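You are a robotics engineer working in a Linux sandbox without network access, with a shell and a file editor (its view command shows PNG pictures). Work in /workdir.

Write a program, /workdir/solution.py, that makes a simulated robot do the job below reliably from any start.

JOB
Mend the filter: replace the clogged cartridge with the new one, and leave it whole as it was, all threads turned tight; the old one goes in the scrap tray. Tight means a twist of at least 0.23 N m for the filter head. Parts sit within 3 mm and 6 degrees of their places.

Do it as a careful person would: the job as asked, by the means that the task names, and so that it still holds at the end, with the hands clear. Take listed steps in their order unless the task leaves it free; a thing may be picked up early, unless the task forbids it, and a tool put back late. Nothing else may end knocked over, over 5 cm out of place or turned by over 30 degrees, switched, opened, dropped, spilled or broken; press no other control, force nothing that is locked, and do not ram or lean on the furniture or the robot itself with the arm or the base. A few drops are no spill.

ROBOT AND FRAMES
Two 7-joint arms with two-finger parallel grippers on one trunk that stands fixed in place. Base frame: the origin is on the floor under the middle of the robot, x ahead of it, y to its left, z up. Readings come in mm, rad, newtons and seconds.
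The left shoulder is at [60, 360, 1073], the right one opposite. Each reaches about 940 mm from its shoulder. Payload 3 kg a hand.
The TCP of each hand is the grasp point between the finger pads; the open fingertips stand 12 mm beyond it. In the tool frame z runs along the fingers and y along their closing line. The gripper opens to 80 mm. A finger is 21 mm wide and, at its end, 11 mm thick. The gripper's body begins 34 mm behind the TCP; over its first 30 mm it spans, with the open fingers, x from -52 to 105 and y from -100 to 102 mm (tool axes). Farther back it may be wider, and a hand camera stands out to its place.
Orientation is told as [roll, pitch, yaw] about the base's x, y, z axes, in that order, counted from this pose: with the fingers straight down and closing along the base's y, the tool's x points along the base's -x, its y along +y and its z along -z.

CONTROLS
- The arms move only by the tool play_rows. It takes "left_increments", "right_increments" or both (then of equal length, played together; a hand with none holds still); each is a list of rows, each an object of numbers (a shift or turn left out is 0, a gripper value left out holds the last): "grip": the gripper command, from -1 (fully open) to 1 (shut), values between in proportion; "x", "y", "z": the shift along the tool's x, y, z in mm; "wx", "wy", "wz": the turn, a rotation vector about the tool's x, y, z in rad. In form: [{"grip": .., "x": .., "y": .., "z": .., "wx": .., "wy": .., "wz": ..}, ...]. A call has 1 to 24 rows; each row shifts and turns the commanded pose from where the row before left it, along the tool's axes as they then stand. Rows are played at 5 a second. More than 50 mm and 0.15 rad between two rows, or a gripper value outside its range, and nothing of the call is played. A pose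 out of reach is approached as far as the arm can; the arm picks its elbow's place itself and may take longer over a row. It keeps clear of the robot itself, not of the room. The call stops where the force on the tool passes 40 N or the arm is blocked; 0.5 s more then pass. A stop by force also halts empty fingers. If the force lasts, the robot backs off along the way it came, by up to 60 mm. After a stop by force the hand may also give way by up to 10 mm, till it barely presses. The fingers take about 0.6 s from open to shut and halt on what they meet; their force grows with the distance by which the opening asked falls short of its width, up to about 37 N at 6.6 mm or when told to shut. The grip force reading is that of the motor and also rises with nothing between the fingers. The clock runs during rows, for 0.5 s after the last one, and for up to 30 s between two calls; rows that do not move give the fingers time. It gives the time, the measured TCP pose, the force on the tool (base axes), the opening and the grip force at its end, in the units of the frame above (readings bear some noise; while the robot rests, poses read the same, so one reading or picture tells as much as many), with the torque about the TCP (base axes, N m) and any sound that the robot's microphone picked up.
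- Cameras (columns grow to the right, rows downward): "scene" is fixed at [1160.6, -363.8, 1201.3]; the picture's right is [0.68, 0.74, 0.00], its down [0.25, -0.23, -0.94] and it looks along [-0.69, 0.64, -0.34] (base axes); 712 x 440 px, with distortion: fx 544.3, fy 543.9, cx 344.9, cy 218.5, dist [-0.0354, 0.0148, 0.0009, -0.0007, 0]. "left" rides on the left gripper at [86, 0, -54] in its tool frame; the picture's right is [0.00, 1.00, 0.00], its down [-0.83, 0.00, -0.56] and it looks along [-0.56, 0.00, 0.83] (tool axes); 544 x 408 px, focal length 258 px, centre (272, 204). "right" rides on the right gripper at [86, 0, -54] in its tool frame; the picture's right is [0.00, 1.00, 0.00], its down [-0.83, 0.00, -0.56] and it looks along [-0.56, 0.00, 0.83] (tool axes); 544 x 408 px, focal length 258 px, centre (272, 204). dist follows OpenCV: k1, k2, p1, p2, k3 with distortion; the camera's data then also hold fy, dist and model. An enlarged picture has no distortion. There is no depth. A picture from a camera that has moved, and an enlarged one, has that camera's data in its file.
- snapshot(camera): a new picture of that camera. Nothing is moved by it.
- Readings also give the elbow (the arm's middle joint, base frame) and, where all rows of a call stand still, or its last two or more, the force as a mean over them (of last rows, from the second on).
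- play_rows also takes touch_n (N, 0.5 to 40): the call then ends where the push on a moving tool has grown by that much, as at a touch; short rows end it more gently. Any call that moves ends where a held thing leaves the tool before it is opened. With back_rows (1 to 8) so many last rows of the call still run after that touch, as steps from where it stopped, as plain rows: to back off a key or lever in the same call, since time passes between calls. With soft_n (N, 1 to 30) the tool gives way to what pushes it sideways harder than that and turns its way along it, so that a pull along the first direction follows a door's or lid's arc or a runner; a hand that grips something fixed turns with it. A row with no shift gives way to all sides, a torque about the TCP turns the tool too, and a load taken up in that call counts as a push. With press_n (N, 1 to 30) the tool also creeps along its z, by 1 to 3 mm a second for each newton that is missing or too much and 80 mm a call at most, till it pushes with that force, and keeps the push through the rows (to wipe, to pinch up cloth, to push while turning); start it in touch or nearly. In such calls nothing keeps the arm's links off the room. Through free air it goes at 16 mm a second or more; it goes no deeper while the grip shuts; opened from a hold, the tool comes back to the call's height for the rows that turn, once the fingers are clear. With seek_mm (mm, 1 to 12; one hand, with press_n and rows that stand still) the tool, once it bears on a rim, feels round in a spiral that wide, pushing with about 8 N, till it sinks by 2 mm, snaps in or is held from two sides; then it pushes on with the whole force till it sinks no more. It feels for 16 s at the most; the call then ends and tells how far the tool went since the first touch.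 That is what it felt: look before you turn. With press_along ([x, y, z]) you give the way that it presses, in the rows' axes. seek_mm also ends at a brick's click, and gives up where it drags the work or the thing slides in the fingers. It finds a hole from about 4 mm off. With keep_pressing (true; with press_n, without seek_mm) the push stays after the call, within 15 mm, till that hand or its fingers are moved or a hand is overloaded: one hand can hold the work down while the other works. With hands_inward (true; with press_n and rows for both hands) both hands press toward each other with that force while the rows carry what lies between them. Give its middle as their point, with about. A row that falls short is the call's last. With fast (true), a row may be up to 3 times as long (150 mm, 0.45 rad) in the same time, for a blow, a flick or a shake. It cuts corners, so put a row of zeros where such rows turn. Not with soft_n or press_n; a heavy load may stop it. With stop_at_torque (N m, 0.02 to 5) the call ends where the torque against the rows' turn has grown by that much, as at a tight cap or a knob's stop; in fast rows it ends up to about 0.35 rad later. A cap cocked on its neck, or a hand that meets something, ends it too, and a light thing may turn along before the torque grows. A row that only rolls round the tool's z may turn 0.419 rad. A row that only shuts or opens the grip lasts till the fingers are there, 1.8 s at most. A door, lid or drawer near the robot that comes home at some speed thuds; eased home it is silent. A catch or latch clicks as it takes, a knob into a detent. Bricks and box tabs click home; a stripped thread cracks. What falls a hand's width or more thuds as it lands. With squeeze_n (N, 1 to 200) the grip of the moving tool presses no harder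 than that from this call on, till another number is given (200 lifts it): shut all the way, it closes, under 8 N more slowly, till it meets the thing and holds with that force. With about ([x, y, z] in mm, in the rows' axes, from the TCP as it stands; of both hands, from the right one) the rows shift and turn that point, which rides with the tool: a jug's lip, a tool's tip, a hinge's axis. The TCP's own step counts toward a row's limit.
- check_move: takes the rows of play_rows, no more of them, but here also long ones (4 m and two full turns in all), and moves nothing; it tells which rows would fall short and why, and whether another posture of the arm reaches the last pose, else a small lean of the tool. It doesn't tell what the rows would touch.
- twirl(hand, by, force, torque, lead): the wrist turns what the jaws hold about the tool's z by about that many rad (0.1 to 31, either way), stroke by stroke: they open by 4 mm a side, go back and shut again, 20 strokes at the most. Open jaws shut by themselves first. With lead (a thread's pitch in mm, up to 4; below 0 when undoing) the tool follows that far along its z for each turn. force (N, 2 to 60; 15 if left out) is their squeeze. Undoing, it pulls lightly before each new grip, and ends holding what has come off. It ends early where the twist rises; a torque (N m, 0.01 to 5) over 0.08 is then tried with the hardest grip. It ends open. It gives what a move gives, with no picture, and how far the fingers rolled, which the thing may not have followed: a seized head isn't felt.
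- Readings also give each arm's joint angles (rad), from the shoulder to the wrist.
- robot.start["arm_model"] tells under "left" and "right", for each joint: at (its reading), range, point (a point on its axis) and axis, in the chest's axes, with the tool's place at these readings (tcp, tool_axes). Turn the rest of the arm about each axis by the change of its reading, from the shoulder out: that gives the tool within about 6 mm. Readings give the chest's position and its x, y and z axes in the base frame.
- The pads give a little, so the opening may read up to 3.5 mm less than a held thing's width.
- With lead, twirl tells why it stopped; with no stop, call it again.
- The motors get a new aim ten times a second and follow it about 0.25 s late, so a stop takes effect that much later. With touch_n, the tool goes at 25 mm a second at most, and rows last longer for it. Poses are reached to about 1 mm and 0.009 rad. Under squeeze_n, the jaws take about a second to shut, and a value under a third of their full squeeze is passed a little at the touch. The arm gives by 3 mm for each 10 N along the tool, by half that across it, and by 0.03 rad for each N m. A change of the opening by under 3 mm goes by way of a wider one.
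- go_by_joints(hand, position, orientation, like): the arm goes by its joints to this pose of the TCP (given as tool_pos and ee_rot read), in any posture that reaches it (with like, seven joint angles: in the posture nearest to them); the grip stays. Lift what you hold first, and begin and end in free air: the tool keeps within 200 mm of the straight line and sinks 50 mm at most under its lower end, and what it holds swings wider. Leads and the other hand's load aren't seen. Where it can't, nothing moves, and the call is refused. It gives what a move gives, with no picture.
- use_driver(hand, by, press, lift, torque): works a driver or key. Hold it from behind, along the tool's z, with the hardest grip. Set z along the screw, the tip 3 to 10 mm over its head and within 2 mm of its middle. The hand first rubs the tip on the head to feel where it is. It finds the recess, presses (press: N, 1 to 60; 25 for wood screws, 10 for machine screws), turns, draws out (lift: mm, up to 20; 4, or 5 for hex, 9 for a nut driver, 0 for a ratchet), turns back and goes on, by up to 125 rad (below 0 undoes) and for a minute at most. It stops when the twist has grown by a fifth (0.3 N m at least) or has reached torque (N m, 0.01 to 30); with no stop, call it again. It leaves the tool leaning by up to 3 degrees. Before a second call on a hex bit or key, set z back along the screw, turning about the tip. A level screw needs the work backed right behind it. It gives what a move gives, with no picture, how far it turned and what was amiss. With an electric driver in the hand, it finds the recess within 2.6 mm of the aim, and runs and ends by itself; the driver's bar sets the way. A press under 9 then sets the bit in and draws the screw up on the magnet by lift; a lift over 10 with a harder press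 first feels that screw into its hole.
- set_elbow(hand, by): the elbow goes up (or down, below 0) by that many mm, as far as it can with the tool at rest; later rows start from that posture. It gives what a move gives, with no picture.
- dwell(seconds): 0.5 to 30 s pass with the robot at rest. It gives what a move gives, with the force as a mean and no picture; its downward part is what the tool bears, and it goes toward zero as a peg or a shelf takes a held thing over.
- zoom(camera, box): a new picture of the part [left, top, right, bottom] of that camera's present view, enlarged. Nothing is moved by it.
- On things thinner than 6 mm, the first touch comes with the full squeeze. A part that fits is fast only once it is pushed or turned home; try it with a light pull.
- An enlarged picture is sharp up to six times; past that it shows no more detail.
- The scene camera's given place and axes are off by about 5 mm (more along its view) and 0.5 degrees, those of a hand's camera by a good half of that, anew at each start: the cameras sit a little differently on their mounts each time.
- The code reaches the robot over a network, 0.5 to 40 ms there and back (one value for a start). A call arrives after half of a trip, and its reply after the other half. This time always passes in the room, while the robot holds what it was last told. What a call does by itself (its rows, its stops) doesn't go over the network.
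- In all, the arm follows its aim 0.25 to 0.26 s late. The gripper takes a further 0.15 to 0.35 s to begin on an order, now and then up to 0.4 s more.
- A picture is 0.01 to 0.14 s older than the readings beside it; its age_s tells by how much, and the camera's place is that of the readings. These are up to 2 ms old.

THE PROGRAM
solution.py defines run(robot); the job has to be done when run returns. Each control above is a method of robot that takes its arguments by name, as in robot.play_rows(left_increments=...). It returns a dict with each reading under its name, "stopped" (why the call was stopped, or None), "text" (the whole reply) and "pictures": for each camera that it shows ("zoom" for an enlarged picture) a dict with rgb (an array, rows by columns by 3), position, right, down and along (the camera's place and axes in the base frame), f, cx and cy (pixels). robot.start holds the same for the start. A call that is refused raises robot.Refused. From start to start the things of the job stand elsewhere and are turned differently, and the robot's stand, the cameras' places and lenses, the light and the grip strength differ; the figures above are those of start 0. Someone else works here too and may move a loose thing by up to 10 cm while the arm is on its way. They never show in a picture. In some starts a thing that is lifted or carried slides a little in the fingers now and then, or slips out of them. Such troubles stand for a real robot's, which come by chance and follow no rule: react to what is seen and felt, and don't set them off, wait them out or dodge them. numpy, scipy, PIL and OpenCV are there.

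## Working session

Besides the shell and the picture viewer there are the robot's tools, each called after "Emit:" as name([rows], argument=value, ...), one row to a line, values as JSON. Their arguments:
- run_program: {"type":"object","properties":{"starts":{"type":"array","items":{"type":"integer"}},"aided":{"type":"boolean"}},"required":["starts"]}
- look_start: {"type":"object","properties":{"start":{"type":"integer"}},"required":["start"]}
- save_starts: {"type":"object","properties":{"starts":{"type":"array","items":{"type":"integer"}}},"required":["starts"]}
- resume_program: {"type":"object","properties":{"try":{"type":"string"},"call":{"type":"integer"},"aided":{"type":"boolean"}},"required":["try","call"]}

Start 0 reads:
clock: 0.0
left_tool_pos: [483.9, 359.4, 1101.9]
left_ee_rot: [0.0, 0.0, 0.0]
left_force: [-0.1, -0.1, -0.3]
left_moment: [0.01, -0.01, 0.03]
left_opening: 80.1
left_finger_force: 0.1
left_joint angles: [0.016, -0.4, -0.012, 2.407, -0.005, 1.136, 0.005]
left_elbow: [13.1, 361.4, 1395.8]
right_tool_pos: [408.5, -39.0, 1071.7]
right_ee_rot: [0.0, 0.0, 0.0]
right_force: [0.3, -0.1, -0.5]
right_moment: [-0.02, -0.02, -0.04]
right_opening: 80.0
right_finger_force: 0.0
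right_joint angles: [-0.054, -0.302, 0.752, 2.307, 0.234, 1.07, 0.56]
right_elbow: [23.8, -300.3, 1393.5]
chest position: [-0.2, 0.1, 1073.0]
chest axes: [[1.0, 0.0, 0.0], [0.0, 1.0, 0.0], [0.0, 0.0, 1.0]]
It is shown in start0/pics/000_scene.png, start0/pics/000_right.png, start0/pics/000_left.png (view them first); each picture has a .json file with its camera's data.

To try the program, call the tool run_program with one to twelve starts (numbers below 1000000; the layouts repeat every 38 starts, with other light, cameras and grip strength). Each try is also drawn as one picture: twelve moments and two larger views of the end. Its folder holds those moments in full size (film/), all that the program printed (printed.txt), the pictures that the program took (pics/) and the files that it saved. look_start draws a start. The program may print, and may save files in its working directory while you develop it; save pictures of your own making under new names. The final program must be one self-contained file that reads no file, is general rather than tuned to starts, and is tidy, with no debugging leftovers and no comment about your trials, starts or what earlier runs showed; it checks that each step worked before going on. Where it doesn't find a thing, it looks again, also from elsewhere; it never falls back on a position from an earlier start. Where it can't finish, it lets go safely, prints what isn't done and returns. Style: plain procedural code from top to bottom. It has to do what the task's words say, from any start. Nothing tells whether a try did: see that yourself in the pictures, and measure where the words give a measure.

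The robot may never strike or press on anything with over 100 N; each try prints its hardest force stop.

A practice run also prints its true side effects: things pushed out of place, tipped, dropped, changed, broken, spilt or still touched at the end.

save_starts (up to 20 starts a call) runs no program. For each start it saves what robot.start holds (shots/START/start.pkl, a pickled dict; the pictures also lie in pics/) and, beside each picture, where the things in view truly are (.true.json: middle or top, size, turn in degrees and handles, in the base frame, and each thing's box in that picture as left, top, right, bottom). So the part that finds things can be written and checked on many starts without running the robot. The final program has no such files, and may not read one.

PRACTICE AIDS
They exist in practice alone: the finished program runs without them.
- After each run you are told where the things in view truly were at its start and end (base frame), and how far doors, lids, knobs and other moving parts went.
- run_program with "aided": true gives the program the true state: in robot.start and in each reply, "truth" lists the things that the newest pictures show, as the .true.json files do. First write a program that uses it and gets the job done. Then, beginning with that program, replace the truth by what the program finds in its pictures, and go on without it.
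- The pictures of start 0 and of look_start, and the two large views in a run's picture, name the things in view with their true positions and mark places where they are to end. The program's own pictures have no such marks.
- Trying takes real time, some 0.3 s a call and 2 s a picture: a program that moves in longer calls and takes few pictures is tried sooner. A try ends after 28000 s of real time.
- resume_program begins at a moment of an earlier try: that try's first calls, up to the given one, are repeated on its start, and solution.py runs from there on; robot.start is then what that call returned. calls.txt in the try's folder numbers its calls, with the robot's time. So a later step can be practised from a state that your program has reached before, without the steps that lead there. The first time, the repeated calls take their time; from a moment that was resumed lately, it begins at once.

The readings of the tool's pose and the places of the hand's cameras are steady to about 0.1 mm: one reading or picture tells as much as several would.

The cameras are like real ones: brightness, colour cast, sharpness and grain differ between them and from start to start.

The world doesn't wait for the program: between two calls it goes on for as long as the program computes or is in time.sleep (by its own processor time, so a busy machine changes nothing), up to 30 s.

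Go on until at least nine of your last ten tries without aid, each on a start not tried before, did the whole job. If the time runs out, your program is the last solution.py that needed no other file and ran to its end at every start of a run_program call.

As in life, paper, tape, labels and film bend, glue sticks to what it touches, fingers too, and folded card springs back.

```bash
cd /workdir; ls -laR . | head -50; cat start0/pics/*.json; nproc; free -g; python3 -V
```

```text
.:
total 16
drwxr-xr-x  4 agent agent 4096 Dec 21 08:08 .
drwxr-xr-x 22 root  root  4096 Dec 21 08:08 ..
drwxr-xr-x  2 agent agent 4096 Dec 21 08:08 pics
drwxr-xr-x  3 agent agent 4096 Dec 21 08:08 start0

./pics:
total 8
drwxr-xr-x 2 agent agent 4096 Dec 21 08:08 .
drwxr-xr-x 4 agent agent 4096 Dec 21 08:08 ..

./start0:
total 12
drwxr-xr-x 3 agent agent 4096 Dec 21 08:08 .
drwxr-xr-x 4 agent agent 4096 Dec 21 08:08 ..
drwxr-xr-x 2 agent agent 4096 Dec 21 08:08 pics

./start0/pics:
total 912
drwxr-xr-x 2 agent agent   4096 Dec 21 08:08 .
drwxr-xr-x 3 agent agent   4096 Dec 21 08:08 ..
-rw-r--r-- 1 agent agent    193 Jan  1  1970 000_left.json
-rw-r--r-- 1 agent agent 263780 Jan  1  1970 000_left.png
-rw-r--r-- 1 agent agent    195 Jan  1  1970 000_right.json
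-rw-r--r-- 1 agent agent 246308 Jan  1  1970 000_right.png
-rw-r--r-- 1 agent agent    275 Jan  1  1970 000_scene.json
-rw-r--r-- 1 agent agent 394347 Jan  1  1970 000_scene.png
{"position": [397.4, 358.7, 1156.6], "right": [0.0017, 1.0, -0.0003], "down": [0.8264, -0.0012, 0.563], "along": [0.563, -0.0012, -0.8264], "f": 257.8, "cx": 272.0, "cy": 204.0, "age_s": 0.039}{"position": [322.6, -39.1, 1126.5], "right": [0.0016, 1.0, -0.0001], "down": [0.8265, -0.0013, 0.5629], "along": [0.5629, -0.0011, -0.8265], "f": 257.8, "cx": 272.0, "cy": 204.0, "age_s": 0.038}{"position": [1160.6, -363.8, 1201.3], "right": [0.678, 0.7351, 0.0], "down": [0.2491, -0.2297, -0.9408], "along": [-0.6916, 0.6379, -0.3388], "f": 544.3, "cx": 344.9, "cy": 218.5, "fy": 543.9, "dist": [-0.0354, 0.0148, 0.0009, -0.0007, 0], "model": "radial", "age_s": 0.063}2
               total        used        free      shared  buff/cache   available
Mem:               3           0           3           0           0           3
Swap:              0           0           0
Python 3.13.15
```

View /workdir/start0/pics/000_scene.png

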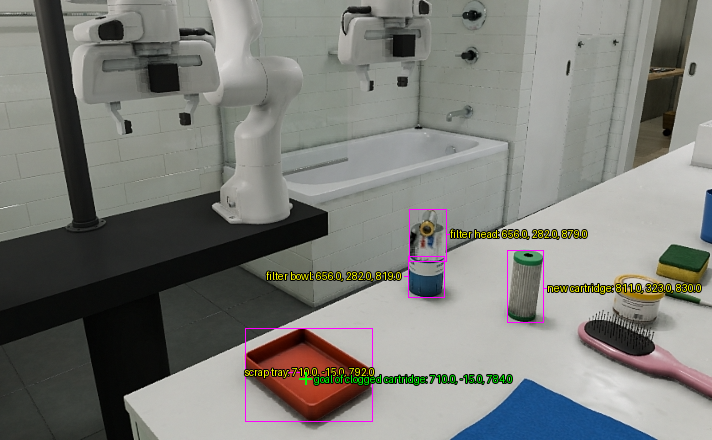

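View /workdir/start0/pics/000_right.png

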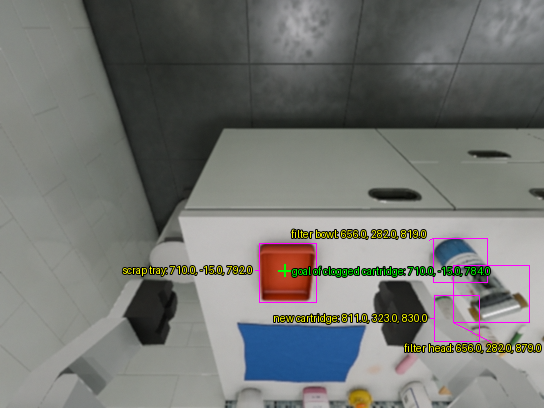

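View /workdir/start0/pics/000_left.png

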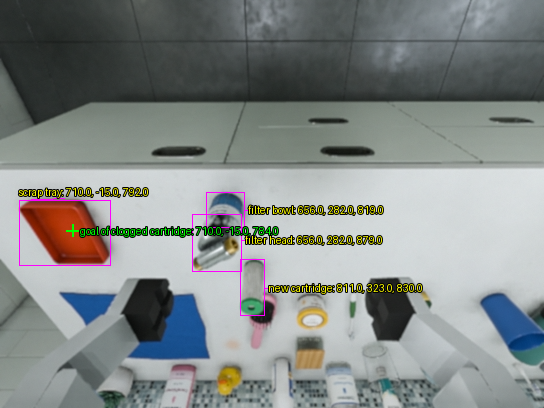

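Emit:
save_starts(starts=[0,1,2,3,4,5,6,7,8,9,10,11,12,13,14,15,16,17,18,19])

```text
shots/0: start.pkl, pics/000_scene.true.json, pics/000_right.true.json, pics/000_left.true.json
shots/1: start.pkl, pics/000_scene.true.json, pics/000_right.true.json, pics/000_left.true.json
shots/2: start.pkl, pics/000_scene.true.json, pics/000_right.true.json, pics/000_left.true.json
shots/3: start.pkl, pics/000_scene.true.json, pics/000_right.true.json, pics/000_left.true.json
shots/4: start.pkl, pics/000_scene.true.json, pics/000_right.true.json, pics/000_left.true.json
shots/5: start.pkl, pics/000_scene.true.json, pics/000_right.true.json, pics/000_left.true.json
shots/6: start.pkl, pics/000_scene.true.json, pics/000_right.true.json, pics/000_left.true.json
shots/7: start.pkl, pics/000_scene.true.json, pics/000_right.true.json, pics/000_left.true.json
shots/8: start.pkl, pics/000_scene.true.json, pics/000_right.true.json, pics/000_left.true.json
shots/9: start.pkl, pics/000_scene.true.json, pics/000_right.true.json, pics/000_left.true.json
shots/10: start.pkl, pics/000_scene.true.json, pics/000_right.true.json, pics/000_left.true.json
shots/11: start.pkl, pics/000_scene.true.json, pics/000_right.true.json, pics/000_left.true.json
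shots/12: start.pkl, pics/000_scene.true.json, pics/000_right.true.json, pics/000_left.true.json
shots/13: start.pkl, pics/000_scene.true.json, pics/000_right.true.json, pics/000_left.true.json
shots/14: start.pkl, pics/000_scene.true.json, pics/000_right.true.json, pics/000_left.true.json
shots/15: start.pkl, pics/000_scene.true.json, pics/000_right.true.json, pics/000_left.true.json
shots/16: start.pkl, pics/000_scene.true.json, pics/000_right.true.json, pics/000_left.true.json
shots/17: start.pkl, pics/000_scene.true.json, pics/000_right.true.json, pics/000_left.true.json
shots/18: start.pkl, pics/000_scene.true.json, pics/000_right.true.json, pics/000_left.true.json
shots/19: start.pkl, pics/000_scene.true.json, pics/000_right.true.json, pics/000_left.true.json
```

```bash
cd /workdir; ls shots/0 shots/0/pics; cat shots/0/pics/000_scene.true.json; echo; cat shots/0/pics/000_left.true.json; python3 -c "
import pickle
d=pickle.load(open('shots/0/start.pkl','rb'))
for k,v in d.items():
    if k=='pictures':
        for c,p in v.items(): print(c,{a:(b if a!='rgb' else b.shape) for a,b in p.items()})
    else: print(k,repr(v))
"; pip list 2>/dev/null
```

```text
shots/0:
pics
start.pkl

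shots/0/pics:
000_left.json
000_left.png
000_left.true.json
000_right.json
000_right.png
000_right.true.json
000_scene.json
000_scene.png
000_scene.true.json
{"time_s": 0.0, "things": [{"name": "filter bowl", "centre": [656.0, 282.0, 819.0], "size": [56.0, 56.0, 78.0], "yaw": -55.0, "tilt": 0, "foot_top_z": [780.0, 858.0], "box": [408, 256, 444, 297]}, {"name": "new cartridge", "centre": [811.0, 323.0, 830.0], "size": [42.0, 42.0, 100.0], "yaw": -14.0, "tilt": 0, "foot_top_z": [780.0, 880.0], "box": [507, 250, 543, 322]}, {"name": "filter head", "centre": [656.0, 282.0, 879.0], "size": [68.0, 58.0, 68.0], "yaw": -55.0, "tilt": 0, "foot_top_z": [845.0, 913.0], "box": [409, 209, 446, 261]}, {"name": "tray", "top": [710.0, -15.0, 784.0], "size": [134.0, 94.0], "yaw": 0.0}, {"name": "scrap tray", "centre": [710.0, -15.0, 792.0], "size": [140.0, 100.0, 25.0], "yaw": 0.0, "tilt": 0, "foot_top_z": [780.0, 805.0], "box": [245, 328, 372, 421]}]}
{"time_s": 0.0, "things": [{"name": "filter bowl", "centre": [656.0, 282.0, 819.0], "size": [56.0, 56.0, 78.0], "yaw": -55.0, "tilt": 0, "foot_top_z": [780.0, 858.0], "box": [206, 192, 244, 227]}, {"name": "new cartridge", "centre": [811.0, 323.0, 830.0], "size": [42.0, 42.0, 100.0], "yaw": -14.0, "tilt": 0, "foot_top_z": [780.0, 880.0], "box": [240, 259, 264, 315]}, {"name": "filter head", "centre": [656.0, 282.0, 879.0], "size": [68.0, 58.0, 68.0], "yaw": -55.0, "tilt": 0, "foot_top_z": [845.0, 913.0], "box": [192, 214, 241, 271]}, {"name": "tray", "top": [710.0, -15.0, 784.0], "size": [134.0, 94.0], "yaw": 0.0}, {"name": "scrap tray", "centre": [710.0, -15.0, 792.0], "size": [140.0, 100.0, 25.0], "yaw": 0.0, "tilt": 0, "foot_top_z": [780.0, 805.0], "box": [19, 200, 110, 265]}]}stopped None
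text 'clock: 0.0\nleft_tool_pos: [483.9, 359.4, 1101.9]\nleft_ee_rot: [0.0, 0.0, 0.0]\nleft_force: [-0.1, -0.1, -0.3]\nleft_moment: [0.01, -0.01, 0.03]\nleft_opening: 80.1\nleft_finger_force: 0.1\nleft_joint angles: [0.016, -0.4, -0.012, 2.407, -0.005, 1.136, 0.005]\nleft_elbow: [13.1, 361.4, 1395.8]\nright_tool_pos: [408.5, -39.0, 1071.7]\nright_ee_rot: [0.0, 0.0, 0.0]\nright_force: [0.3, -0.1, -0.5]\nright_moment: [-0.02, -0.02, -0.04]\nright_opening: 80.0\nright_finger_force: 0.0\nright_joint angles: [-0.054, -0.302, 0.752, 2.307, 0.234, 1.07, 0.56]\nright_elbow: [23.8, -300.3, 1393.5]\nchest position: [-0.2, 0.1, 1073.0]\nchest axes: [[1.0, 0.0, 0.0], [0.0, 1.0, 0.0], [0.0, 0.0, 1.0]]'
clock 0.0
left_tool_pos [483.9, 359.4, 1101.9]
left_ee_rot [0.0, 0.0, 0.0]
left_force [-0.1, -0.1, -0.3]
left_moment [0.01, -0.01, 0.03]
left_opening 80.1
left_finger_force 0.1
left_joint angles [0.016, -0.4, -0.012, 2.407, -0.005, 1.136, 0.005]
left_elbow [13.1, 361.4, 1395.8]
right_tool_pos [408.5, -39.0, 1071.7]
right_ee_rot [0.0, 0.0, 0.0]
right_force [0.3, -0.1, -0.5]
right_moment [-0.02, -0.02, -0.04]
right_opening 80.0
right_finger_force 0.0
right_joint angles [-0.054, -0.302, 0.752, 2.307, 0.234, 1.07, 0.56]
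right_elbow [23.8, -300.3, 1393.5]
chest position [-0.2, 0.1, 1073.0]
chest axes [[1.0, 0.0, 0.0], [0.0, 1.0, 0.0], [0.0, 0.0, 1.0]]
scene {'position': array([1160.6, -363.8, 1201.3]), 'right': array([0.678 , 0.7351, 0.    ]), 'down': array([ 0.2491, -0.2297, -0.9408]), 'along': array([-0.6916,  0.6379, -0.3388]), 'f': 544.3, 'cx': 344.9, 'cy': 218.5, 'fy': 543.9, 'dist': array([-0.0354,  0.0148,  0.0009, -0.0007,  0.    ]), 'model': 'radial', 'age_s': 0.063, 'rgb': (440, 712, 3)}
right {'position': array([ 322.6,  -39.1, 1126.5]), 'right': array([ 1.6e-03,  1.0e+00, -1.0e-04]), 'down': array([ 0.8265, -0.0013,  0.5629]), 'along': array([ 0.5629, -0.0011, -0.8265]), 'f': 257.8, 'cx': 272.0, 'cy': 204.0, 'age_s': 0.038, 'rgb': (408, 544, 3)}
left {'position': array([ 397.4,  358.7, 1156.6]), 'right': array([ 1.7e-03,  1.0e+00, -3.0e-04]), 'down': array([ 0.8264, -0.0012,  0.563 ]), 'along': array([ 0.563 , -0.0012, -0.8264]), 'f': 257.8, 'cx': 272.0, 'cy': 204.0, 'age_s': 0.039, 'rgb': (408, 544, 3)}
arm_model {'left': {'at': [0.01484, -0.39985, -0.01204, 2.40611, -0.00506, 1.13534, 0.00611], 'range': [[-2.86234, 2.86234], [-1.72788, 1.72788], [-2.86234, 2.86234], [0.10472, 3.03687], [-2.86234, 2.86234], [-0.57596, 3.12414], [-3.64774, 2.07694]], 'point': [[60.0, 360.0, 0.0], [60.0, 360.0, 0.0], [-63.0, 361.8, 291.1], [13.0, 361.7, 323.2], [395.9, 359.8, 236.0], [395.9, 359.8, 236.0], [483.9, 359.3, 129.0]], 'axis': [[0.0, 0.0, -1.0], [0.0149, 0.9999, 0.0], [0.3893, -0.0058, -0.9211], [0.0039, 1.0, -0.0047], [-0.9067, 0.0055, 0.4218], [0.0061, 1.0, 0.0], [0.0, 0.0, 1.0]], 'slides': [False, False, False, False, False, False, False], 'tcp': [483.9, 359.3, 29.0], 'tool_axes': [[-1.0, 0.0, 0.0], [0.0, 1.0, 0.0], [0.0, 0.0, -1.0]]}, 'right': {'at': [-0.05445, -0.30281, 0.75259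, 2.30715, 0.23457, 1.07024, 0.5606], 'range': [[-2.86234, 2.86234], [-1.72788, 1.72788], [-2.86234, 2.86234], [0.10472, 3.03687], [-2.86234, 2.86234], [-0.57596, 3.12414], [-3.64774, 2.07694]], 'point': [[60.0, -360.0, 0.0], [60.0, -360.0, 0.0], [-34.1, -354.9, 301.6], [26.4, -301.7, 319.6], [334.1, -85.8, 205.7], [334.1, -85.8, 205.7], [408.6, -39.0, 98.8]], 'axis': [[0.0, 0.0, 1.0], [0.0544, 0.9985, 0.0], [-0.2978, 0.0162, 0.9545], [-0.6117, 0.7644, -0.2038], [0.743, 0.4667, -0.4798], [-0.5318, 0.8469, 0.0002], [0.0, 0.0002, -1.0]], 'slides': [False, False, False, False, False, False, False], 'tcp': [408.6, -38.9, -1.2], 'tool_axes': [[-1.0, -0.0001, 0.0], [-0.0001, 1.0, 0.0002], [0.0, 0.0002, -1.0]]}}
```

Emit:
save_starts(starts=[20,21,22,23,24,25,26,27,28,29,30,31,32,33,34,35,36,37])

```text
shots/20: start.pkl, pics/000_scene.true.json, pics/000_right.true.json, pics/000_left.true.json
shots/21: start.pkl, pics/000_scene.true.json, pics/000_right.true.json, pics/000_left.true.json
shots/22: start.pkl, pics/000_scene.true.json, pics/000_right.true.json, pics/000_left.true.json
shots/23: start.pkl, pics/000_scene.true.json, pics/000_right.true.json, pics/000_left.true.json
shots/24: start.pkl, pics/000_scene.true.json, pics/000_right.true.json, pics/000_left.true.json
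shots/25: start.pkl, pics/000_scene.true.json, pics/000_right.true.json, pics/000_left.true.json
shots/26: start.pkl, pics/000_scene.true.json, pics/000_right.true.json, pics/000_left.true.json
shots/27: start.pkl, pics/000_scene.true.json, pics/000_right.true.json, pics/000_left.true.json
shots/28: start.pkl, pics/000_scene.true.json, pics/000_right.true.json, pics/000_left.true.json
shots/29: start.pkl, pics/000_scene.true.json, pics/000_right.true.json, pics/000_left.true.json
shots/30: start.pkl, pics/000_scene.true.json, pics/000_right.true.json, pics/000_left.true.json
shots/31: start.pkl, pics/000_scene.true.json, pics/000_right.true.json, pics/000_left.true.json
shots/32: start.pkl, pics/000_scene.true.json, pics/000_right.true.json, pics/000_left.true.json
shots/33: start.pkl, pics/000_scene.true.json, pics/000_right.true.json, pics/000_left.true.json
shots/34: start.pkl, pics/000_scene.true.json, pics/000_right.true.json, pics/000_left.true.json
shots/35: start.pkl, pics/000_scene.true.json, pics/000_right.true.json, pics/000_left.true.json
shots/36: start.pkl, pics/000_scene.true.json, pics/000_right.true.json, pics/000_left.true.json
shots/37: start.pkl, pics/000_scene.true.json, pics/000_right.true.json, pics/000_left.true.json
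```

```bash
cd /workdir; python3 -c "
import pickle,json
for s in range(38):
    d=pickle.load(open(f'shots/{s}/start.pkl','rb'))
    T={}
    for c in ['scene','left','right']:
        for t in json.load(open(f'shots/{s}/pics/000_{c}.true.json'))['things']:
            T.setdefault(t['name'],[t,''])[1]+=c[0]
    print(s,d['left_tool_pos'],d['right_tool_pos'],d['chest position'],d['pictures']['scene']['position'])
    for n,(t,c) in sorted(T.items()):
        if n!='tray': print('    ',n,t.get('centre'),t['size'],t['yaw'],t.get('foot_top_z'),c)
"; python3 -c "
import pkgutil
print([m.name for m in pkgutil.iter_modules() if 'site' in str(m.module_finder)])"
```

```text
0 [483.9, 359.4, 1101.9] [408.5, -39.0, 1071.7] [-0.2, 0.1, 1073.0] [1160.6 -363.8 1201.3]
     filter bowl [656.0, 282.0, 819.0] [56.0, 56.0, 78.0] -55.0 [780.0, 858.0] slr
     filter head [656.0, 282.0, 879.0] [68.0, 58.0, 68.0] -55.0 [845.0, 913.0] slr
     new cartridge [811.0, 323.0, 830.0] [42.0, 42.0, 100.0] -14.0 [780.0, 880.0] slr
     scrap tray [710.0, -15.0, 792.0] [140.0, 100.0, 25.0] 0.0 [780.0, 805.0] slr
1 [533.7, 234.8, 1071.0] [665.9, -195.2, 1115.4] [-0.0, 0.1, 1072.9] [ 941.8 -656.3 1129.7]
     filter bowl [769.0, 91.0, 819.0] [56.0, 56.0, 78.0] -71.0 [780.0, 858.0] slr
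     filter head [769.0, 91.0, 879.0] [68.0, 58.0, 68.0] -71.0 [845.0, 913.0] slr
     new cartridge [858.0, 28.0, 830.0] [42.0, 42.0, 100.0] -85.0 [780.0, 880.0] slr
     scrap tray [782.0, -110.0, 792.0] [140.0, 100.0, 25.0] 111.0 [780.0, 805.0] slr
2 [538.3, 115.8, 1148.3] [605.8, -319.6, 1094.9] [0.0, -0.0, 1072.9] [ 226.8 -719.3 1170. ]
     filter bowl [600.0, -10.0, 819.0] [56.0, 56.0, 78.0] -34.0 [780.0, 858.0] slr
     filter head [600.0, -10.0, 879.0] [68.0, 58.0, 68.0] -34.0 [845.0, 913.0] slr
     new cartridge [725.0, -96.0, 830.0] [42.0, 42.0, 100.0] -124.0 [780.0, 880.0] slr
     scrap tray [610.0, -215.0, 792.0] [140.0, 100.0, 25.0] 0.0 [780.0, 805.0] slr
3 [549.0, 269.8, 1106.5] [560.3, -217.3, 1114.0] [0.1, 0.0, 1073.1] [1119.  -467.6 1090. ]
     filter bowl [686.0, 142.0, 819.0] [56.0, 56.0, 78.0] -95.0 [780.0, 858.0] slr
     filter head [686.0, 142.0, 879.0] [68.0, 58.0, 68.0] -95.0 [845.0, 913.0] slr
     lid [880.0, 300.0, 828.0] [72.0, 72.0, 10.0] -90.0 [823.0, 833.0] slr
     new cartridge [692.0, 42.0, 830.0] [42.0, 42.0, 100.0] -28.0 [780.0, 880.0] slr
     scrap tray [685.0, -90.0, 792.0] [140.0, 100.0, 25.0] -2.0 [780.0, 805.0] slr
4 [429.5, 308.7, 1048.7] [526.3, -88.3, 1119.6] [0.2, 0.0, 1073.0] [1086.4 1008.1 1145.9]
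     filter bowl [726.0, 118.0, 819.0] [56.0, 56.0, 78.0] -128.0 [780.0, 858.0] slr
     filter head [726.0, 118.0, 879.0] [68.0, 58.0, 68.0] -128.0 [845.0, 913.0] slr
     new cartridge [577.0, 282.0, 830.0] [42.0, 42.0, 100.0] -142.0 [780.0, 880.0] slr
     scrap tray [554.0, 86.0, 792.0] [140.0, 100.0, 25.0] 108.0 [780.0, 805.0] slr
5 [562.5, 391.4, 1124.1] [504.3, -137.5, 1100.0] [-0.1, 0.1, 1072.9] [ 228.1  748.9 1146.3]
     filter bowl [729.0, 134.0, 819.0] [56.0, 56.0, 78.0] -74.0 [780.0, 858.0] slr
     filter head [729.0, 134.0, 879.0] [68.0, 58.0, 68.0] -74.0 [845.0, 913.0] slr
     new cartridge [851.0, 203.0, 830.0] [42.0, 42.0, 100.0] -51.0 [780.0, 880.0] slr
     scrap tray [760.0, -65.0, 792.0] [140.0, 100.0, 25.0] 0.0 [780.0, 805.0] slr
6 [453.6, 467.2, 1066.6] [582.9, -28.4, 1109.2] [0.1, -0.1, 1073.0] [ 902.  -428.2 1095.6]
     filter bowl [598.0, 243.0, 819.0] [56.0, 56.0, 78.0] -131.0 [780.0, 858.0] slr
     filter head [598.0, 243.0, 879.0] [68.0, 58.0, 68.0] -131.0 [845.0, 913.0] slr
     new cartridge [686.0, 254.0, 830.0] [42.0, 42.0, 100.0] 106.0 [780.0, 880.0] slr
     scrap tray [643.0, 61.0, 792.0] [140.0, 100.0, 25.0] 106.0 [780.0, 805.0] slr
7 [508.3, 366.7, 1061.1] [601.9, -91.6, 1134.9] [-0.1, -0.0, 1073.1] [ 781.7 -605.7 1104.9]
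     filter bowl [749.0, 219.0, 819.0] [56.0, 56.0, 78.0] -117.0 [780.0, 858.0] slr
     filter head [749.0, 219.0, 879.0] [68.0, 58.0, 68.0] -117.0 [845.0, 913.0] slr
     new cartridge [704.0, 111.0, 830.0] [42.0, 42.0, 100.0] -28.0 [780.0, 880.0] slr
     scrap tray [760.0, -65.0, 792.0] [140.0, 100.0, 25.0] 0.0 [780.0, 805.0] slr
8 [488.1, 354.4, 1126.5] [524.1, -89.1, 1119.1] [-0.2, 0.0, 1073.0] [ 672.4 -600.7 1144.6]
     filter bowl [608.0, 208.0, 819.0] [56.0, 56.0, 78.0] -125.0 [780.0, 858.0] slr
     filter head [608.0, 208.0, 879.0] [68.0, 58.0, 68.0] -125.0 [845.0, 913.0] slr
     new cartridge [609.0, 49.0, 830.0] [42.0, 42.0, 100.0] 85.0 [780.0, 880.0] slr
     scrap tray [660.0, -65.0, 792.0] [140.0, 100.0, 25.0] 0.0 [780.0, 805.0] slr
9 [553.0, 338.1, 1123.6] [558.2, -96.3, 1121.2] [0.2, -0.2, 1073.1] [ 371.1 1521.2 1386.5]
     filter bowl [755.0, 152.0, 819.0] [56.0, 56.0, 78.0] -156.0 [780.0, 858.0] slr
     filter head [755.0, 152.0, 879.0] [68.0, 58.0, 68.0] -156.0 [845.0, 913.0] slr
     new cartridge [903.0, 124.0, 830.0] [42.0, 42.0, 100.0] -109.0 [780.0, 880.0] slr
     scrap tray [760.0, -115.0, 792.0] [140.0, 100.0, 25.0] 0.0 [780.0, 805.0] slr
10 [598.7, 224.1, 1114.2] [614.5, -248.9, 1121.5] [-0.0, 0.1, 1073.0] [ 840.1 -723.  1202. ]
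     filter bowl [725.0, 3.0, 819.0] [56.0, 56.0, 78.0] -137.0 [780.0, 858.0] slr
     filter head [725.0, 3.0, 879.0] [68.0, 58.0, 68.0] -137.0 [845.0, 913.0] slr
     new cartridge [867.0, 11.0, 830.0] [42.0, 42.0, 100.0] 103.0 [780.0, 880.0] slr
     scrap tray [760.0, -215.0, 792.0] [140.0, 100.0, 25.0] 0.0 [780.0, 805.0] slr
11 [575.8, 343.6, 1113.5] [656.1, -87.9, 1151.7] [0.1, -0.1, 1072.9] [1089.5 -492.4 1160.1]
     filter bowl [844.0, 235.0, 819.0] [56.0, 56.0, 78.0] -53.0 [780.0, 858.0] slr
     filter head [844.0, 235.0, 879.0] [68.0, 58.0, 68.0] -53.0 [845.0, 913.0] slr
     new cartridge [907.0, 47.0, 830.0] [42.0, 42.0, 100.0] 56.0 [780.0, 880.0] slr
     scrap tray [759.0, 67.0, 792.0] [140.0, 100.0, 25.0] -178.0 [780.0, 805.0] slr
12 [420.7, 502.7, 1093.4] [554.0, 36.3, 1097.5] [-0.0, 0.2, 1073.1] [ 633.3 -469.2 1156.1]
     filter bowl [609.0, 274.0, 819.0] [56.0, 56.0, 78.0] -93.0 [780.0, 858.0] slr
     filter head [609.0, 274.0, 879.0] [68.0, 58.0, 68.0] -93.0 [845.0, 913.0] slr
     new cartridge [742.0, 325.0, 830.0] [42.0, 42.0, 100.0] 116.0 [780.0, 880.0] slr
     scrap tray [744.0, 139.0, 792.0] [140.0, 100.0, 25.0] 63.0 [780.0, 805.0] slr
13 [642.7, 193.0, 1118.7] [526.6, -266.3, 1061.8] [-0.1, -0.0, 1073.1] [1005.3  583.  1235.7]
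     filter bowl [692.0, -81.0, 819.0] [56.0, 56.0, 78.0] -116.0 [780.0, 858.0] slr
     filter head [692.0, -81.0, 879.0] [68.0, 58.0, 68.0] -116.0 [845.0, 913.0] slr
     lid [980.0, 250.0, 828.0] [72.0, 72.0, 10.0] -90.0 [823.0, 833.0] slr
     new cartridge [715.0, 98.0, 830.0] [42.0, 42.0, 100.0] -40.0 [780.0, 880.0] slr
     scrap tray [832.0, -115.0, 792.0] [140.0, 100.0, 25.0] 126.0 [780.0, 805.0] slr
14 [626.5, 262.3, 1122.0] [563.6, -220.9, 1120.6] [-0.1, -0.0, 1073.1] [1022.  -558.3 1243.8]
     filter bowl [715.0, 68.0, 819.0] [56.0, 56.0, 78.0] -101.0 [780.0, 858.0] slr
     filter head [715.0, 68.0, 879.0] [68.0, 58.0, 68.0] -101.0 [845.0, 913.0] slr
     lid [930.0, 400.0, 828.0] [72.0, 72.0, 10.0] -90.0 [823.0, 833.0] slr
     new cartridge [808.0, 58.0, 830.0] [42.0, 42.0, 100.0] 13.0 [780.0, 880.0] slr
     scrap tray [710.0, -65.0, 792.0] [140.0, 100.0, 25.0] 0.0 [780.0, 805.0] slr
15 [481.9, 190.4, 1150.4] [576.0, -232.6, 1126.9] [-0.0, -0.0, 1073.2] [   6.5  845.9 1280.3]
     filter bowl [668.0, 30.0, 819.0] [56.0, 56.0, 78.0] -25.0 [780.0, 858.0] slr
     filter head [668.0, 30.0, 879.0] [68.0, 58.0, 68.0] -25.0 [845.0, 913.0] slr
     new cartridge [772.0, -46.0, 830.0] [42.0, 42.0, 100.0] -42.0 [780.0, 880.0] slr
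     scrap tray [710.0, -165.0, 792.0] [140.0, 100.0, 25.0] 0.0 [780.0, 805.0] slr
16 [505.9, 386.5, 1107.3] [484.4, -24.2, 1113.2] [0.0, 0.1, 1072.9] [1060.8 -284.9 1251. ]
     filter bowl [641.0, 243.0, 819.0] [56.0, 56.0, 78.0] -57.0 [780.0, 858.0] slr
     filter head [641.0, 243.0, 879.0] [68.0, 58.0, 68.0] -57.0 [845.0, 913.0] slr
     new cartridge [728.0, 307.0, 830.0] [42.0, 42.0, 100.0] 141.0 [780.0, 880.0] slr
     scrap tray [722.0, 105.0, 792.0] [140.0, 100.0, 25.0] -101.0 [780.0, 805.0] slr
17 [488.5, 257.6, 1049.8] [604.0, -142.0, 1073.5] [-0.0, 0.0, 1073.0] [1102.7 -419.  1147.7]
     filter bowl [636.0, 136.0, 819.0] [56.0, 56.0, 78.0] -112.0 [780.0, 858.0] slr
     filter head [636.0, 136.0, 879.0] [68.0, 58.0, 68.0] -112.0 [845.0, 913.0] slr
     new cartridge [767.0, 183.0, 830.0] [42.0, 42.0, 100.0] 35.0 [780.0, 880.0] slr
     scrap tray [660.0, -65.0, 792.0] [140.0, 100.0, 25.0] 0.0 [780.0, 805.0] slr
18 [613.8, 256.5, 1152.1] [598.9, -160.4, 1051.0] [0.1, -0.0, 1073.0] [ 258.5  680.6 1117.9]
     filter bowl [740.0, 115.0, 819.0] [56.0, 56.0, 78.0] -90.0 [780.0, 858.0] slr
     filter head [740.0, 115.0, 879.0] [68.0, 58.0, 68.0] -90.0 [845.0, 913.0] slr
     new cartridge [662.0, 16.0, 830.0] [42.0, 42.0, 100.0] -96.0 [780.0, 880.0] slr
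     scrap tray [710.0, -165.0, 792.0] [140.0, 100.0, 25.0] 0.0 [780.0, 805.0] slr
19 [373.5, 364.9, 1142.4] [408.3, -43.0, 1101.3] [-0.0, 0.1, 1072.9] [ 258.2  854.4 1106.5]
     filter bowl [750.0, 257.0, 819.0] [56.0, 56.0, 78.0] -72.0 [780.0, 858.0] slr
     filter head [750.0, 257.0, 879.0] [68.0, 58.0, 68.0] -72.0 [845.0, 913.0] slr
     new cartridge [663.0, 303.0, 830.0] [42.0, 42.0, 100.0] 3.0 [780.0, 880.0] slr
     scrap tray [710.0, -15.0, 792.0] [140.0, 100.0, 25.0] 0.0 [780.0, 805.0] slr
20 [537.8, 351.3, 1140.5] [662.3, -170.1, 1156.5] [0.1, -0.0, 1073.1] [ -85.8  934.7 1185.4]
     filter bowl [789.0, 53.0, 819.0] [56.0, 56.0, 78.0] -71.0 [780.0, 858.0] slr
     filter head [789.0, 53.0, 879.0] [68.0, 58.0, 68.0] -71.0 [845.0, 913.0] slr
     new cartridge [743.0, 198.0, 830.0] [42.0, 42.0, 100.0] 39.0 [780.0, 880.0] slr
     scrap tray [652.0, 1.0, 792.0] [140.0, 100.0, 25.0] -167.0 [780.0, 805.0] slr
21 [638.9, 243.8, 1139.7] [463.2, -256.4, 1156.6] [-0.2, -0.2, 1073.0] [ 152.4 -653.7 1088.4]
     body butter jar [830.0, 300.0, 805.0] [64.0, 64.0, 49.0] -90.0 [780.0, 829.0] slr
     filter bowl [709.0, -8.0, 819.0] [56.0, 56.0, 78.0] -13.0 [780.0, 858.0] slr
     filter head [709.0, -8.0, 879.0] [68.0, 58.0, 68.0] -13.0 [845.0, 913.0] slr
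     hairbrush [910.0, 179.0, 800.0] [234.0, 68.0, 40.0] 172.0 [778.0, 822.0] slr
     lid [830.0, 300.0, 828.0] [72.0, 72.0, 10.0] -90.0 [823.0, 833.0] slr
     new cartridge [595.0, 68.0, 830.0] [42.0, 42.0, 100.0] 24.0 [780.0, 880.0] slr
     scrap tray [610.0, -165.0, 792.0] [140.0, 100.0, 25.0] 0.0 [780.0, 805.0] slr
22 [499.7, 354.1, 1099.7] [654.5, -177.5, 1131.1] [0.2, -0.0, 1073.0] [ 809.  -684.8 1122. ]
     filter bowl [712.0, 133.0, 819.0] [56.0, 56.0, 78.0] -91.0 [780.0, 858.0] slr
     filter head [712.0, 133.0, 879.0] [68.0, 58.0, 68.0] -91.0 [845.0, 913.0] slr
     new cartridge [886.0, 141.0, 830.0] [42.0, 42.0, 100.0] -40.0 [780.0, 880.0] slr
     scrap tray [807.0, -61.0, 792.0] [140.0, 100.0, 25.0] -95.0 [780.0, 805.0] slr
23 [379.7, 347.1, 1136.4] [664.8, -23.9, 1087.7] [0.1, 0.1, 1072.9] [ 116.7  748.  1136.7]
     filter bowl [671.0, 260.0, 819.0] [56.0, 56.0, 78.0] -88.0 [780.0, 858.0] slr
     filter head [671.0, 260.0, 879.0] [68.0, 58.0, 68.0] -88.0 [845.0, 913.0] slr
     new cartridge [811.0, 108.0, 830.0] [42.0, 42.0, 100.0] 114.0 [780.0, 880.0] slr
     scrap tray [682.0, 53.0, 792.0] [140.0, 100.0, 25.0] -148.0 [780.0, 805.0] slr
24 [474.3, 249.7, 1100.4] [575.7, -126.5, 1131.3] [0.1, -0.1, 1073.2] [ 187.3 -572.8 1167.8]
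     filter bowl [703.0, 142.0, 819.0] [56.0, 56.0, 78.0] -107.0 [780.0, 858.0] slr
     filter head [703.0, 142.0, 879.0] [68.0, 58.0, 68.0] -107.0 [845.0, 913.0] slr
     lid [830.0, 300.0, 828.0] [72.0, 72.0, 10.0] -90.0 [823.0, 833.0] slr
     new cartridge [547.0, 39.0, 830.0] [42.0, 42.0, 100.0] 36.0 [780.0, 880.0] slr
     scrap tray [677.0, -22.0, 792.0] [140.0, 100.0, 25.0] -140.0 [780.0, 805.0] slr
25 [433.3, 290.9, 1122.5] [577.6, -121.3, 1083.4] [0.0, -0.1, 1072.9] [ 810.5  778.7 1288.5]
     filter bowl [819.0, 208.0, 819.0] [56.0, 56.0, 78.0] -52.0 [780.0, 858.0] slr
     filter head [819.0, 208.0, 879.0] [68.0, 58.0, 68.0] -52.0 [845.0, 913.0] slr
     new cartridge [719.0, 121.0, 830.0] [42.0, 42.0, 100.0] 3.0 [780.0, 880.0] slr
     scrap tray [766.0, -8.0, 792.0] [140.0, 100.0, 25.0] -22.0 [780.0, 805.0] slr
26 [481.0, 216.6, 1080.6] [564.4, -127.4, 1060.8] [-0.1, -0.1, 1072.9] [ 525.5 -655.6 1152.5]
     filter bowl [771.0, 93.0, 819.0] [56.0, 56.0, 78.0] -64.0 [780.0, 858.0] slr
     filter head [771.0, 93.0, 879.0] [68.0, 58.0, 68.0] -64.0 [845.0, 913.0] slr
     new cartridge [671.0, 78.0, 830.0] [42.0, 42.0, 100.0] 23.0 [780.0, 880.0] slr
     scrap tray [765.0, -29.0, 792.0] [140.0, 100.0, 25.0] 11.0 [780.0, 805.0] slr
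27 [539.0, 332.8, 1150.8] [606.3, -230.2, 1121.5] [0.0, 0.0, 1073.1] [ 691.4 1164.  1212.8]
     filter bowl [755.0, 102.0, 819.0] [56.0, 56.0, 78.0] -96.0 [780.0, 858.0] slr
     filter head [755.0, 102.0, 879.0] [68.0, 58.0, 68.0] -96.0 [845.0, 913.0] slr
     new cartridge [762.0, 191.0, 830.0] [42.0, 42.0, 100.0] 40.0 [780.0, 880.0] slr
     scrap tray [710.0, -15.0, 792.0] [140.0, 100.0, 25.0] 0.0 [780.0, 805.0] slr
28 [559.9, 307.9, 1084.3] [607.7, -127.4, 1059.6] [0.0, -0.1, 1073.0] [ 270.4 1090.1 1149.5]
     filter bowl [785.0, 93.0, 819.0] [56.0, 56.0, 78.0] -110.0 [780.0, 858.0] slr
     filter head [785.0, 93.0, 879.0] [68.0, 58.0, 68.0] -110.0 [845.0, 913.0] slr
     new cartridge [679.0, 135.0, 830.0] [42.0, 42.0, 100.0] 87.0 [780.0, 880.0] slr
     scrap tray [710.0, -65.0, 792.0] [140.0, 100.0, 25.0] 0.0 [780.0, 805.0] slr
29 [572.8, 176.8, 1084.8] [514.0, -179.3, 1105.3] [-0.1, 0.2, 1073.1] [ 244.5 -661.9 1203.3]
     body butter jar [830.0, 250.0, 805.0] [64.0, 64.0, 49.0] -90.0 [780.0, 829.0] slr
     filter bowl [646.0, -1.0, 819.0] [56.0, 56.0, 78.0] -65.0 [780.0, 858.0] slr
     filter head [646.0, -1.0, 879.0] [68.0, 58.0, 68.0] -65.0 [845.0, 913.0] slr
     hairbrush [910.0, 129.0, 800.0] [234.0, 68.0, 40.0] 172.0 [778.0, 822.0] slr
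     lid [830.0, 250.0, 828.0] [72.0, 72.0, 10.0] -90.0 [823.0, 833.0] slr
     new cartridge [557.0, 76.0, 830.0] [42.0, 42.0, 100.0] 167.0 [780.0, 880.0] slr
     scrap tray [630.0, -148.0, 792.0] [140.0, 100.0, 25.0] -158.0 [780.0, 805.0] slr
30 [623.4, 314.4, 1092.9] [651.6, -185.5, 1150.5] [0.0, 0.1, 1072.8] [  -3.7  928.1 1154.8]
     filter bowl [761.0, 127.0, 819.0] [56.0, 56.0, 78.0] -69.0 [780.0, 858.0] slr
     filter head [761.0, 127.0, 879.0] [68.0, 58.0, 68.0] -69.0 [845.0, 913.0] slr
     new cartridge [733.0, 237.0, 830.0] [42.0, 42.0, 100.0] -102.0 [780.0, 880.0] slr
     scrap tray [760.0, -65.0, 792.0] [140.0, 100.0, 25.0] 0.0 [780.0, 805.0] slr
31 [484.3, 297.1, 1102.7] [555.6, -115.9, 1126.6] [0.0, -0.1, 1073.0] [ 975.7 -540.5 1107.9]
     filter bowl [692.0, 124.0, 819.0] [56.0, 56.0, 78.0] -137.0 [780.0, 858.0] slr
     filter head [692.0, 124.0, 879.0] [68.0, 58.0, 68.0] -137.0 [845.0, 913.0] slr
     new cartridge [638.0, 30.0, 830.0] [42.0, 42.0, 100.0] -39.0 [780.0, 880.0] slr
     scrap tray [660.0, -115.0, 792.0] [140.0, 100.0, 25.0] 0.0 [780.0, 805.0] slr
32 [449.6, 271.4, 1102.0] [588.9, -114.1, 1134.1] [-0.1, 0.1, 1073.0] [ 946.  -571.6 1139.4]
     filter bowl [687.0, 168.0, 819.0] [56.0, 56.0, 78.0] -95.0 [780.0, 858.0] slr
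     filter head [687.0, 168.0, 879.0] [68.0, 58.0, 68.0] -95.0 [845.0, 913.0] slr
     new cartridge [824.0, 110.0, 830.0] [42.0, 42.0, 100.0] -101.0 [780.0, 880.0] slr
     scrap tray [661.0, -5.0, 792.0] [140.0, 100.0, 25.0] -170.0 [780.0, 805.0] slr
33 [453.9, 304.0, 1113.2] [533.1, -153.9, 1085.7] [0.0, -0.1, 1073.0] [ 227.6  690.3 1191.1]
     filter bowl [771.0, 205.0, 819.0] [56.0, 56.0, 78.0] -81.0 [780.0, 858.0] slr
     filter head [771.0, 205.0, 879.0] [68.0, 58.0, 68.0] -81.0 [845.0, 913.0] slr
     new cartridge [762.0, 86.0, 830.0] [42.0, 42.0, 100.0] 63.0 [780.0, 880.0] slr
     scrap tray [647.0, 80.0, 792.0] [140.0, 100.0, 25.0] -84.0 [780.0, 805.0] slr
34 [602.4, 181.2, 1121.5] [486.4, -229.1, 1084.2] [0.2, -0.1, 1073.0] [1066.2 -629.6 1230.1]
     filter bowl [755.0, -82.0, 819.0] [56.0, 56.0, 78.0] -68.0 [780.0, 858.0] slr
     filter head [755.0, -82.0, 879.0] [68.0, 58.0, 68.0] -68.0 [845.0, 913.0] slr
     new cartridge [767.0, 33.0, 830.0] [42.0, 42.0, 100.0] 87.0 [780.0, 880.0] slr
     scrap tray [810.0, -215.0, 792.0] [140.0, 100.0, 25.0] 0.0 [780.0, 805.0] slr
35 [640.6, 264.4, 1134.0] [605.4, -215.6, 1058.5] [0.1, -0.0, 1073.2] [ 869.3 1494.1 1193.4]
     body butter jar [930.0, 300.0, 805.0] [64.0, 64.0, 49.0] -90.0 [780.0, 829.0] slr
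     filter bowl [782.0, -37.0, 819.0] [56.0, 56.0, 78.0] -40.0 [780.0, 858.0] slr
     filter head [782.0, -37.0, 879.0] [68.0, 58.0, 68.0] -40.0 [845.0, 913.0] slr
     lid [930.0, 300.0, 828.0] [72.0, 72.0, 10.0] -90.0 [823.0, 833.0] slr
     new cartridge [845.0, 145.0, 830.0] [42.0, 42.0, 100.0] 92.0 [780.0, 880.0] slr
     scrap tray [710.0, -165.0, 792.0] [140.0, 100.0, 25.0] 0.0 [780.0, 805.0] slr
36 [576.0, 346.6, 1099.8] [623.0, -176.6, 1087.7] [-0.2, 0.0, 1073.0] [ 878.7  746.1 1122.5]
     body butter jar [880.0, 350.0, 805.0] [64.0, 64.0, 49.0] -90.0 [780.0, 829.0] slr
     filter bowl [751.0, 68.0, 819.0] [56.0, 56.0, 78.0] -30.0 [780.0, 858.0] slr
     filter head [751.0, 68.0, 879.0] [68.0, 58.0, 68.0] -30.0 [845.0, 913.0] slr
     lid [880.0, 350.0, 828.0] [72.0, 72.0, 10.0] -90.0 [823.0, 833.0] slr
     new cartridge [655.0, 223.0, 830.0] [42.0, 42.0, 100.0] -78.0 [780.0, 880.0] slr
     scrap tray [632.0, 36.0, 792.0] [140.0, 100.0, 25.0] -90.0 [780.0, 805.0] slr
37 [555.6, 289.4, 1148.4] [589.9, -166.8, 1147.4] [0.1, 0.2, 1073.0] [ 130.1  572.9 1109.7]
     filter bowl [808.0, 77.0, 819.0] [56.0, 56.0, 78.0] -22.0 [780.0, 858.0] slr
     filter head [808.0, 77.0, 879.0] [68.0, 58.0, 68.0] -22.0 [845.0, 913.0] slr
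     new cartridge [844.0, 177.0, 830.0] [42.0, 42.0, 100.0] -123.0 [780.0, 880.0] slr
     scrap tray [710.0, -65.0, 792.0] [140.0, 100.0, 25.0] 0.0 [780.0, 805.0] slr
['OpenGL', 'PIL', 'absl', 'etils', 'fsspec', 'glfw', 'importlib_resources', 'mujoco', 'numpy', 'scipy', 'typing_extensions', 'zipp']
```

```bash
cd /workdir; mkdir -p v; python3 -c "
import cv2,numpy as np
for k in range(4):
    ims=[]
    for s in range(k*10,min(k*10+10,38)):
        a=cv2.imread(f'shots/{s}/pics/000_scene.png'); cv2.putText(a,str(s),(5,30),0,1,(0,0,255),2); ims.append(a)
    while len(ims)<12: ims.append(ims[0]*0)
    cv2.imwrite(f'v/scene{k}.png',np.vstack([np.hstack(ims[i*3:i*3+3]) for i in range(4)]))
"
```

```text
(no output)
```

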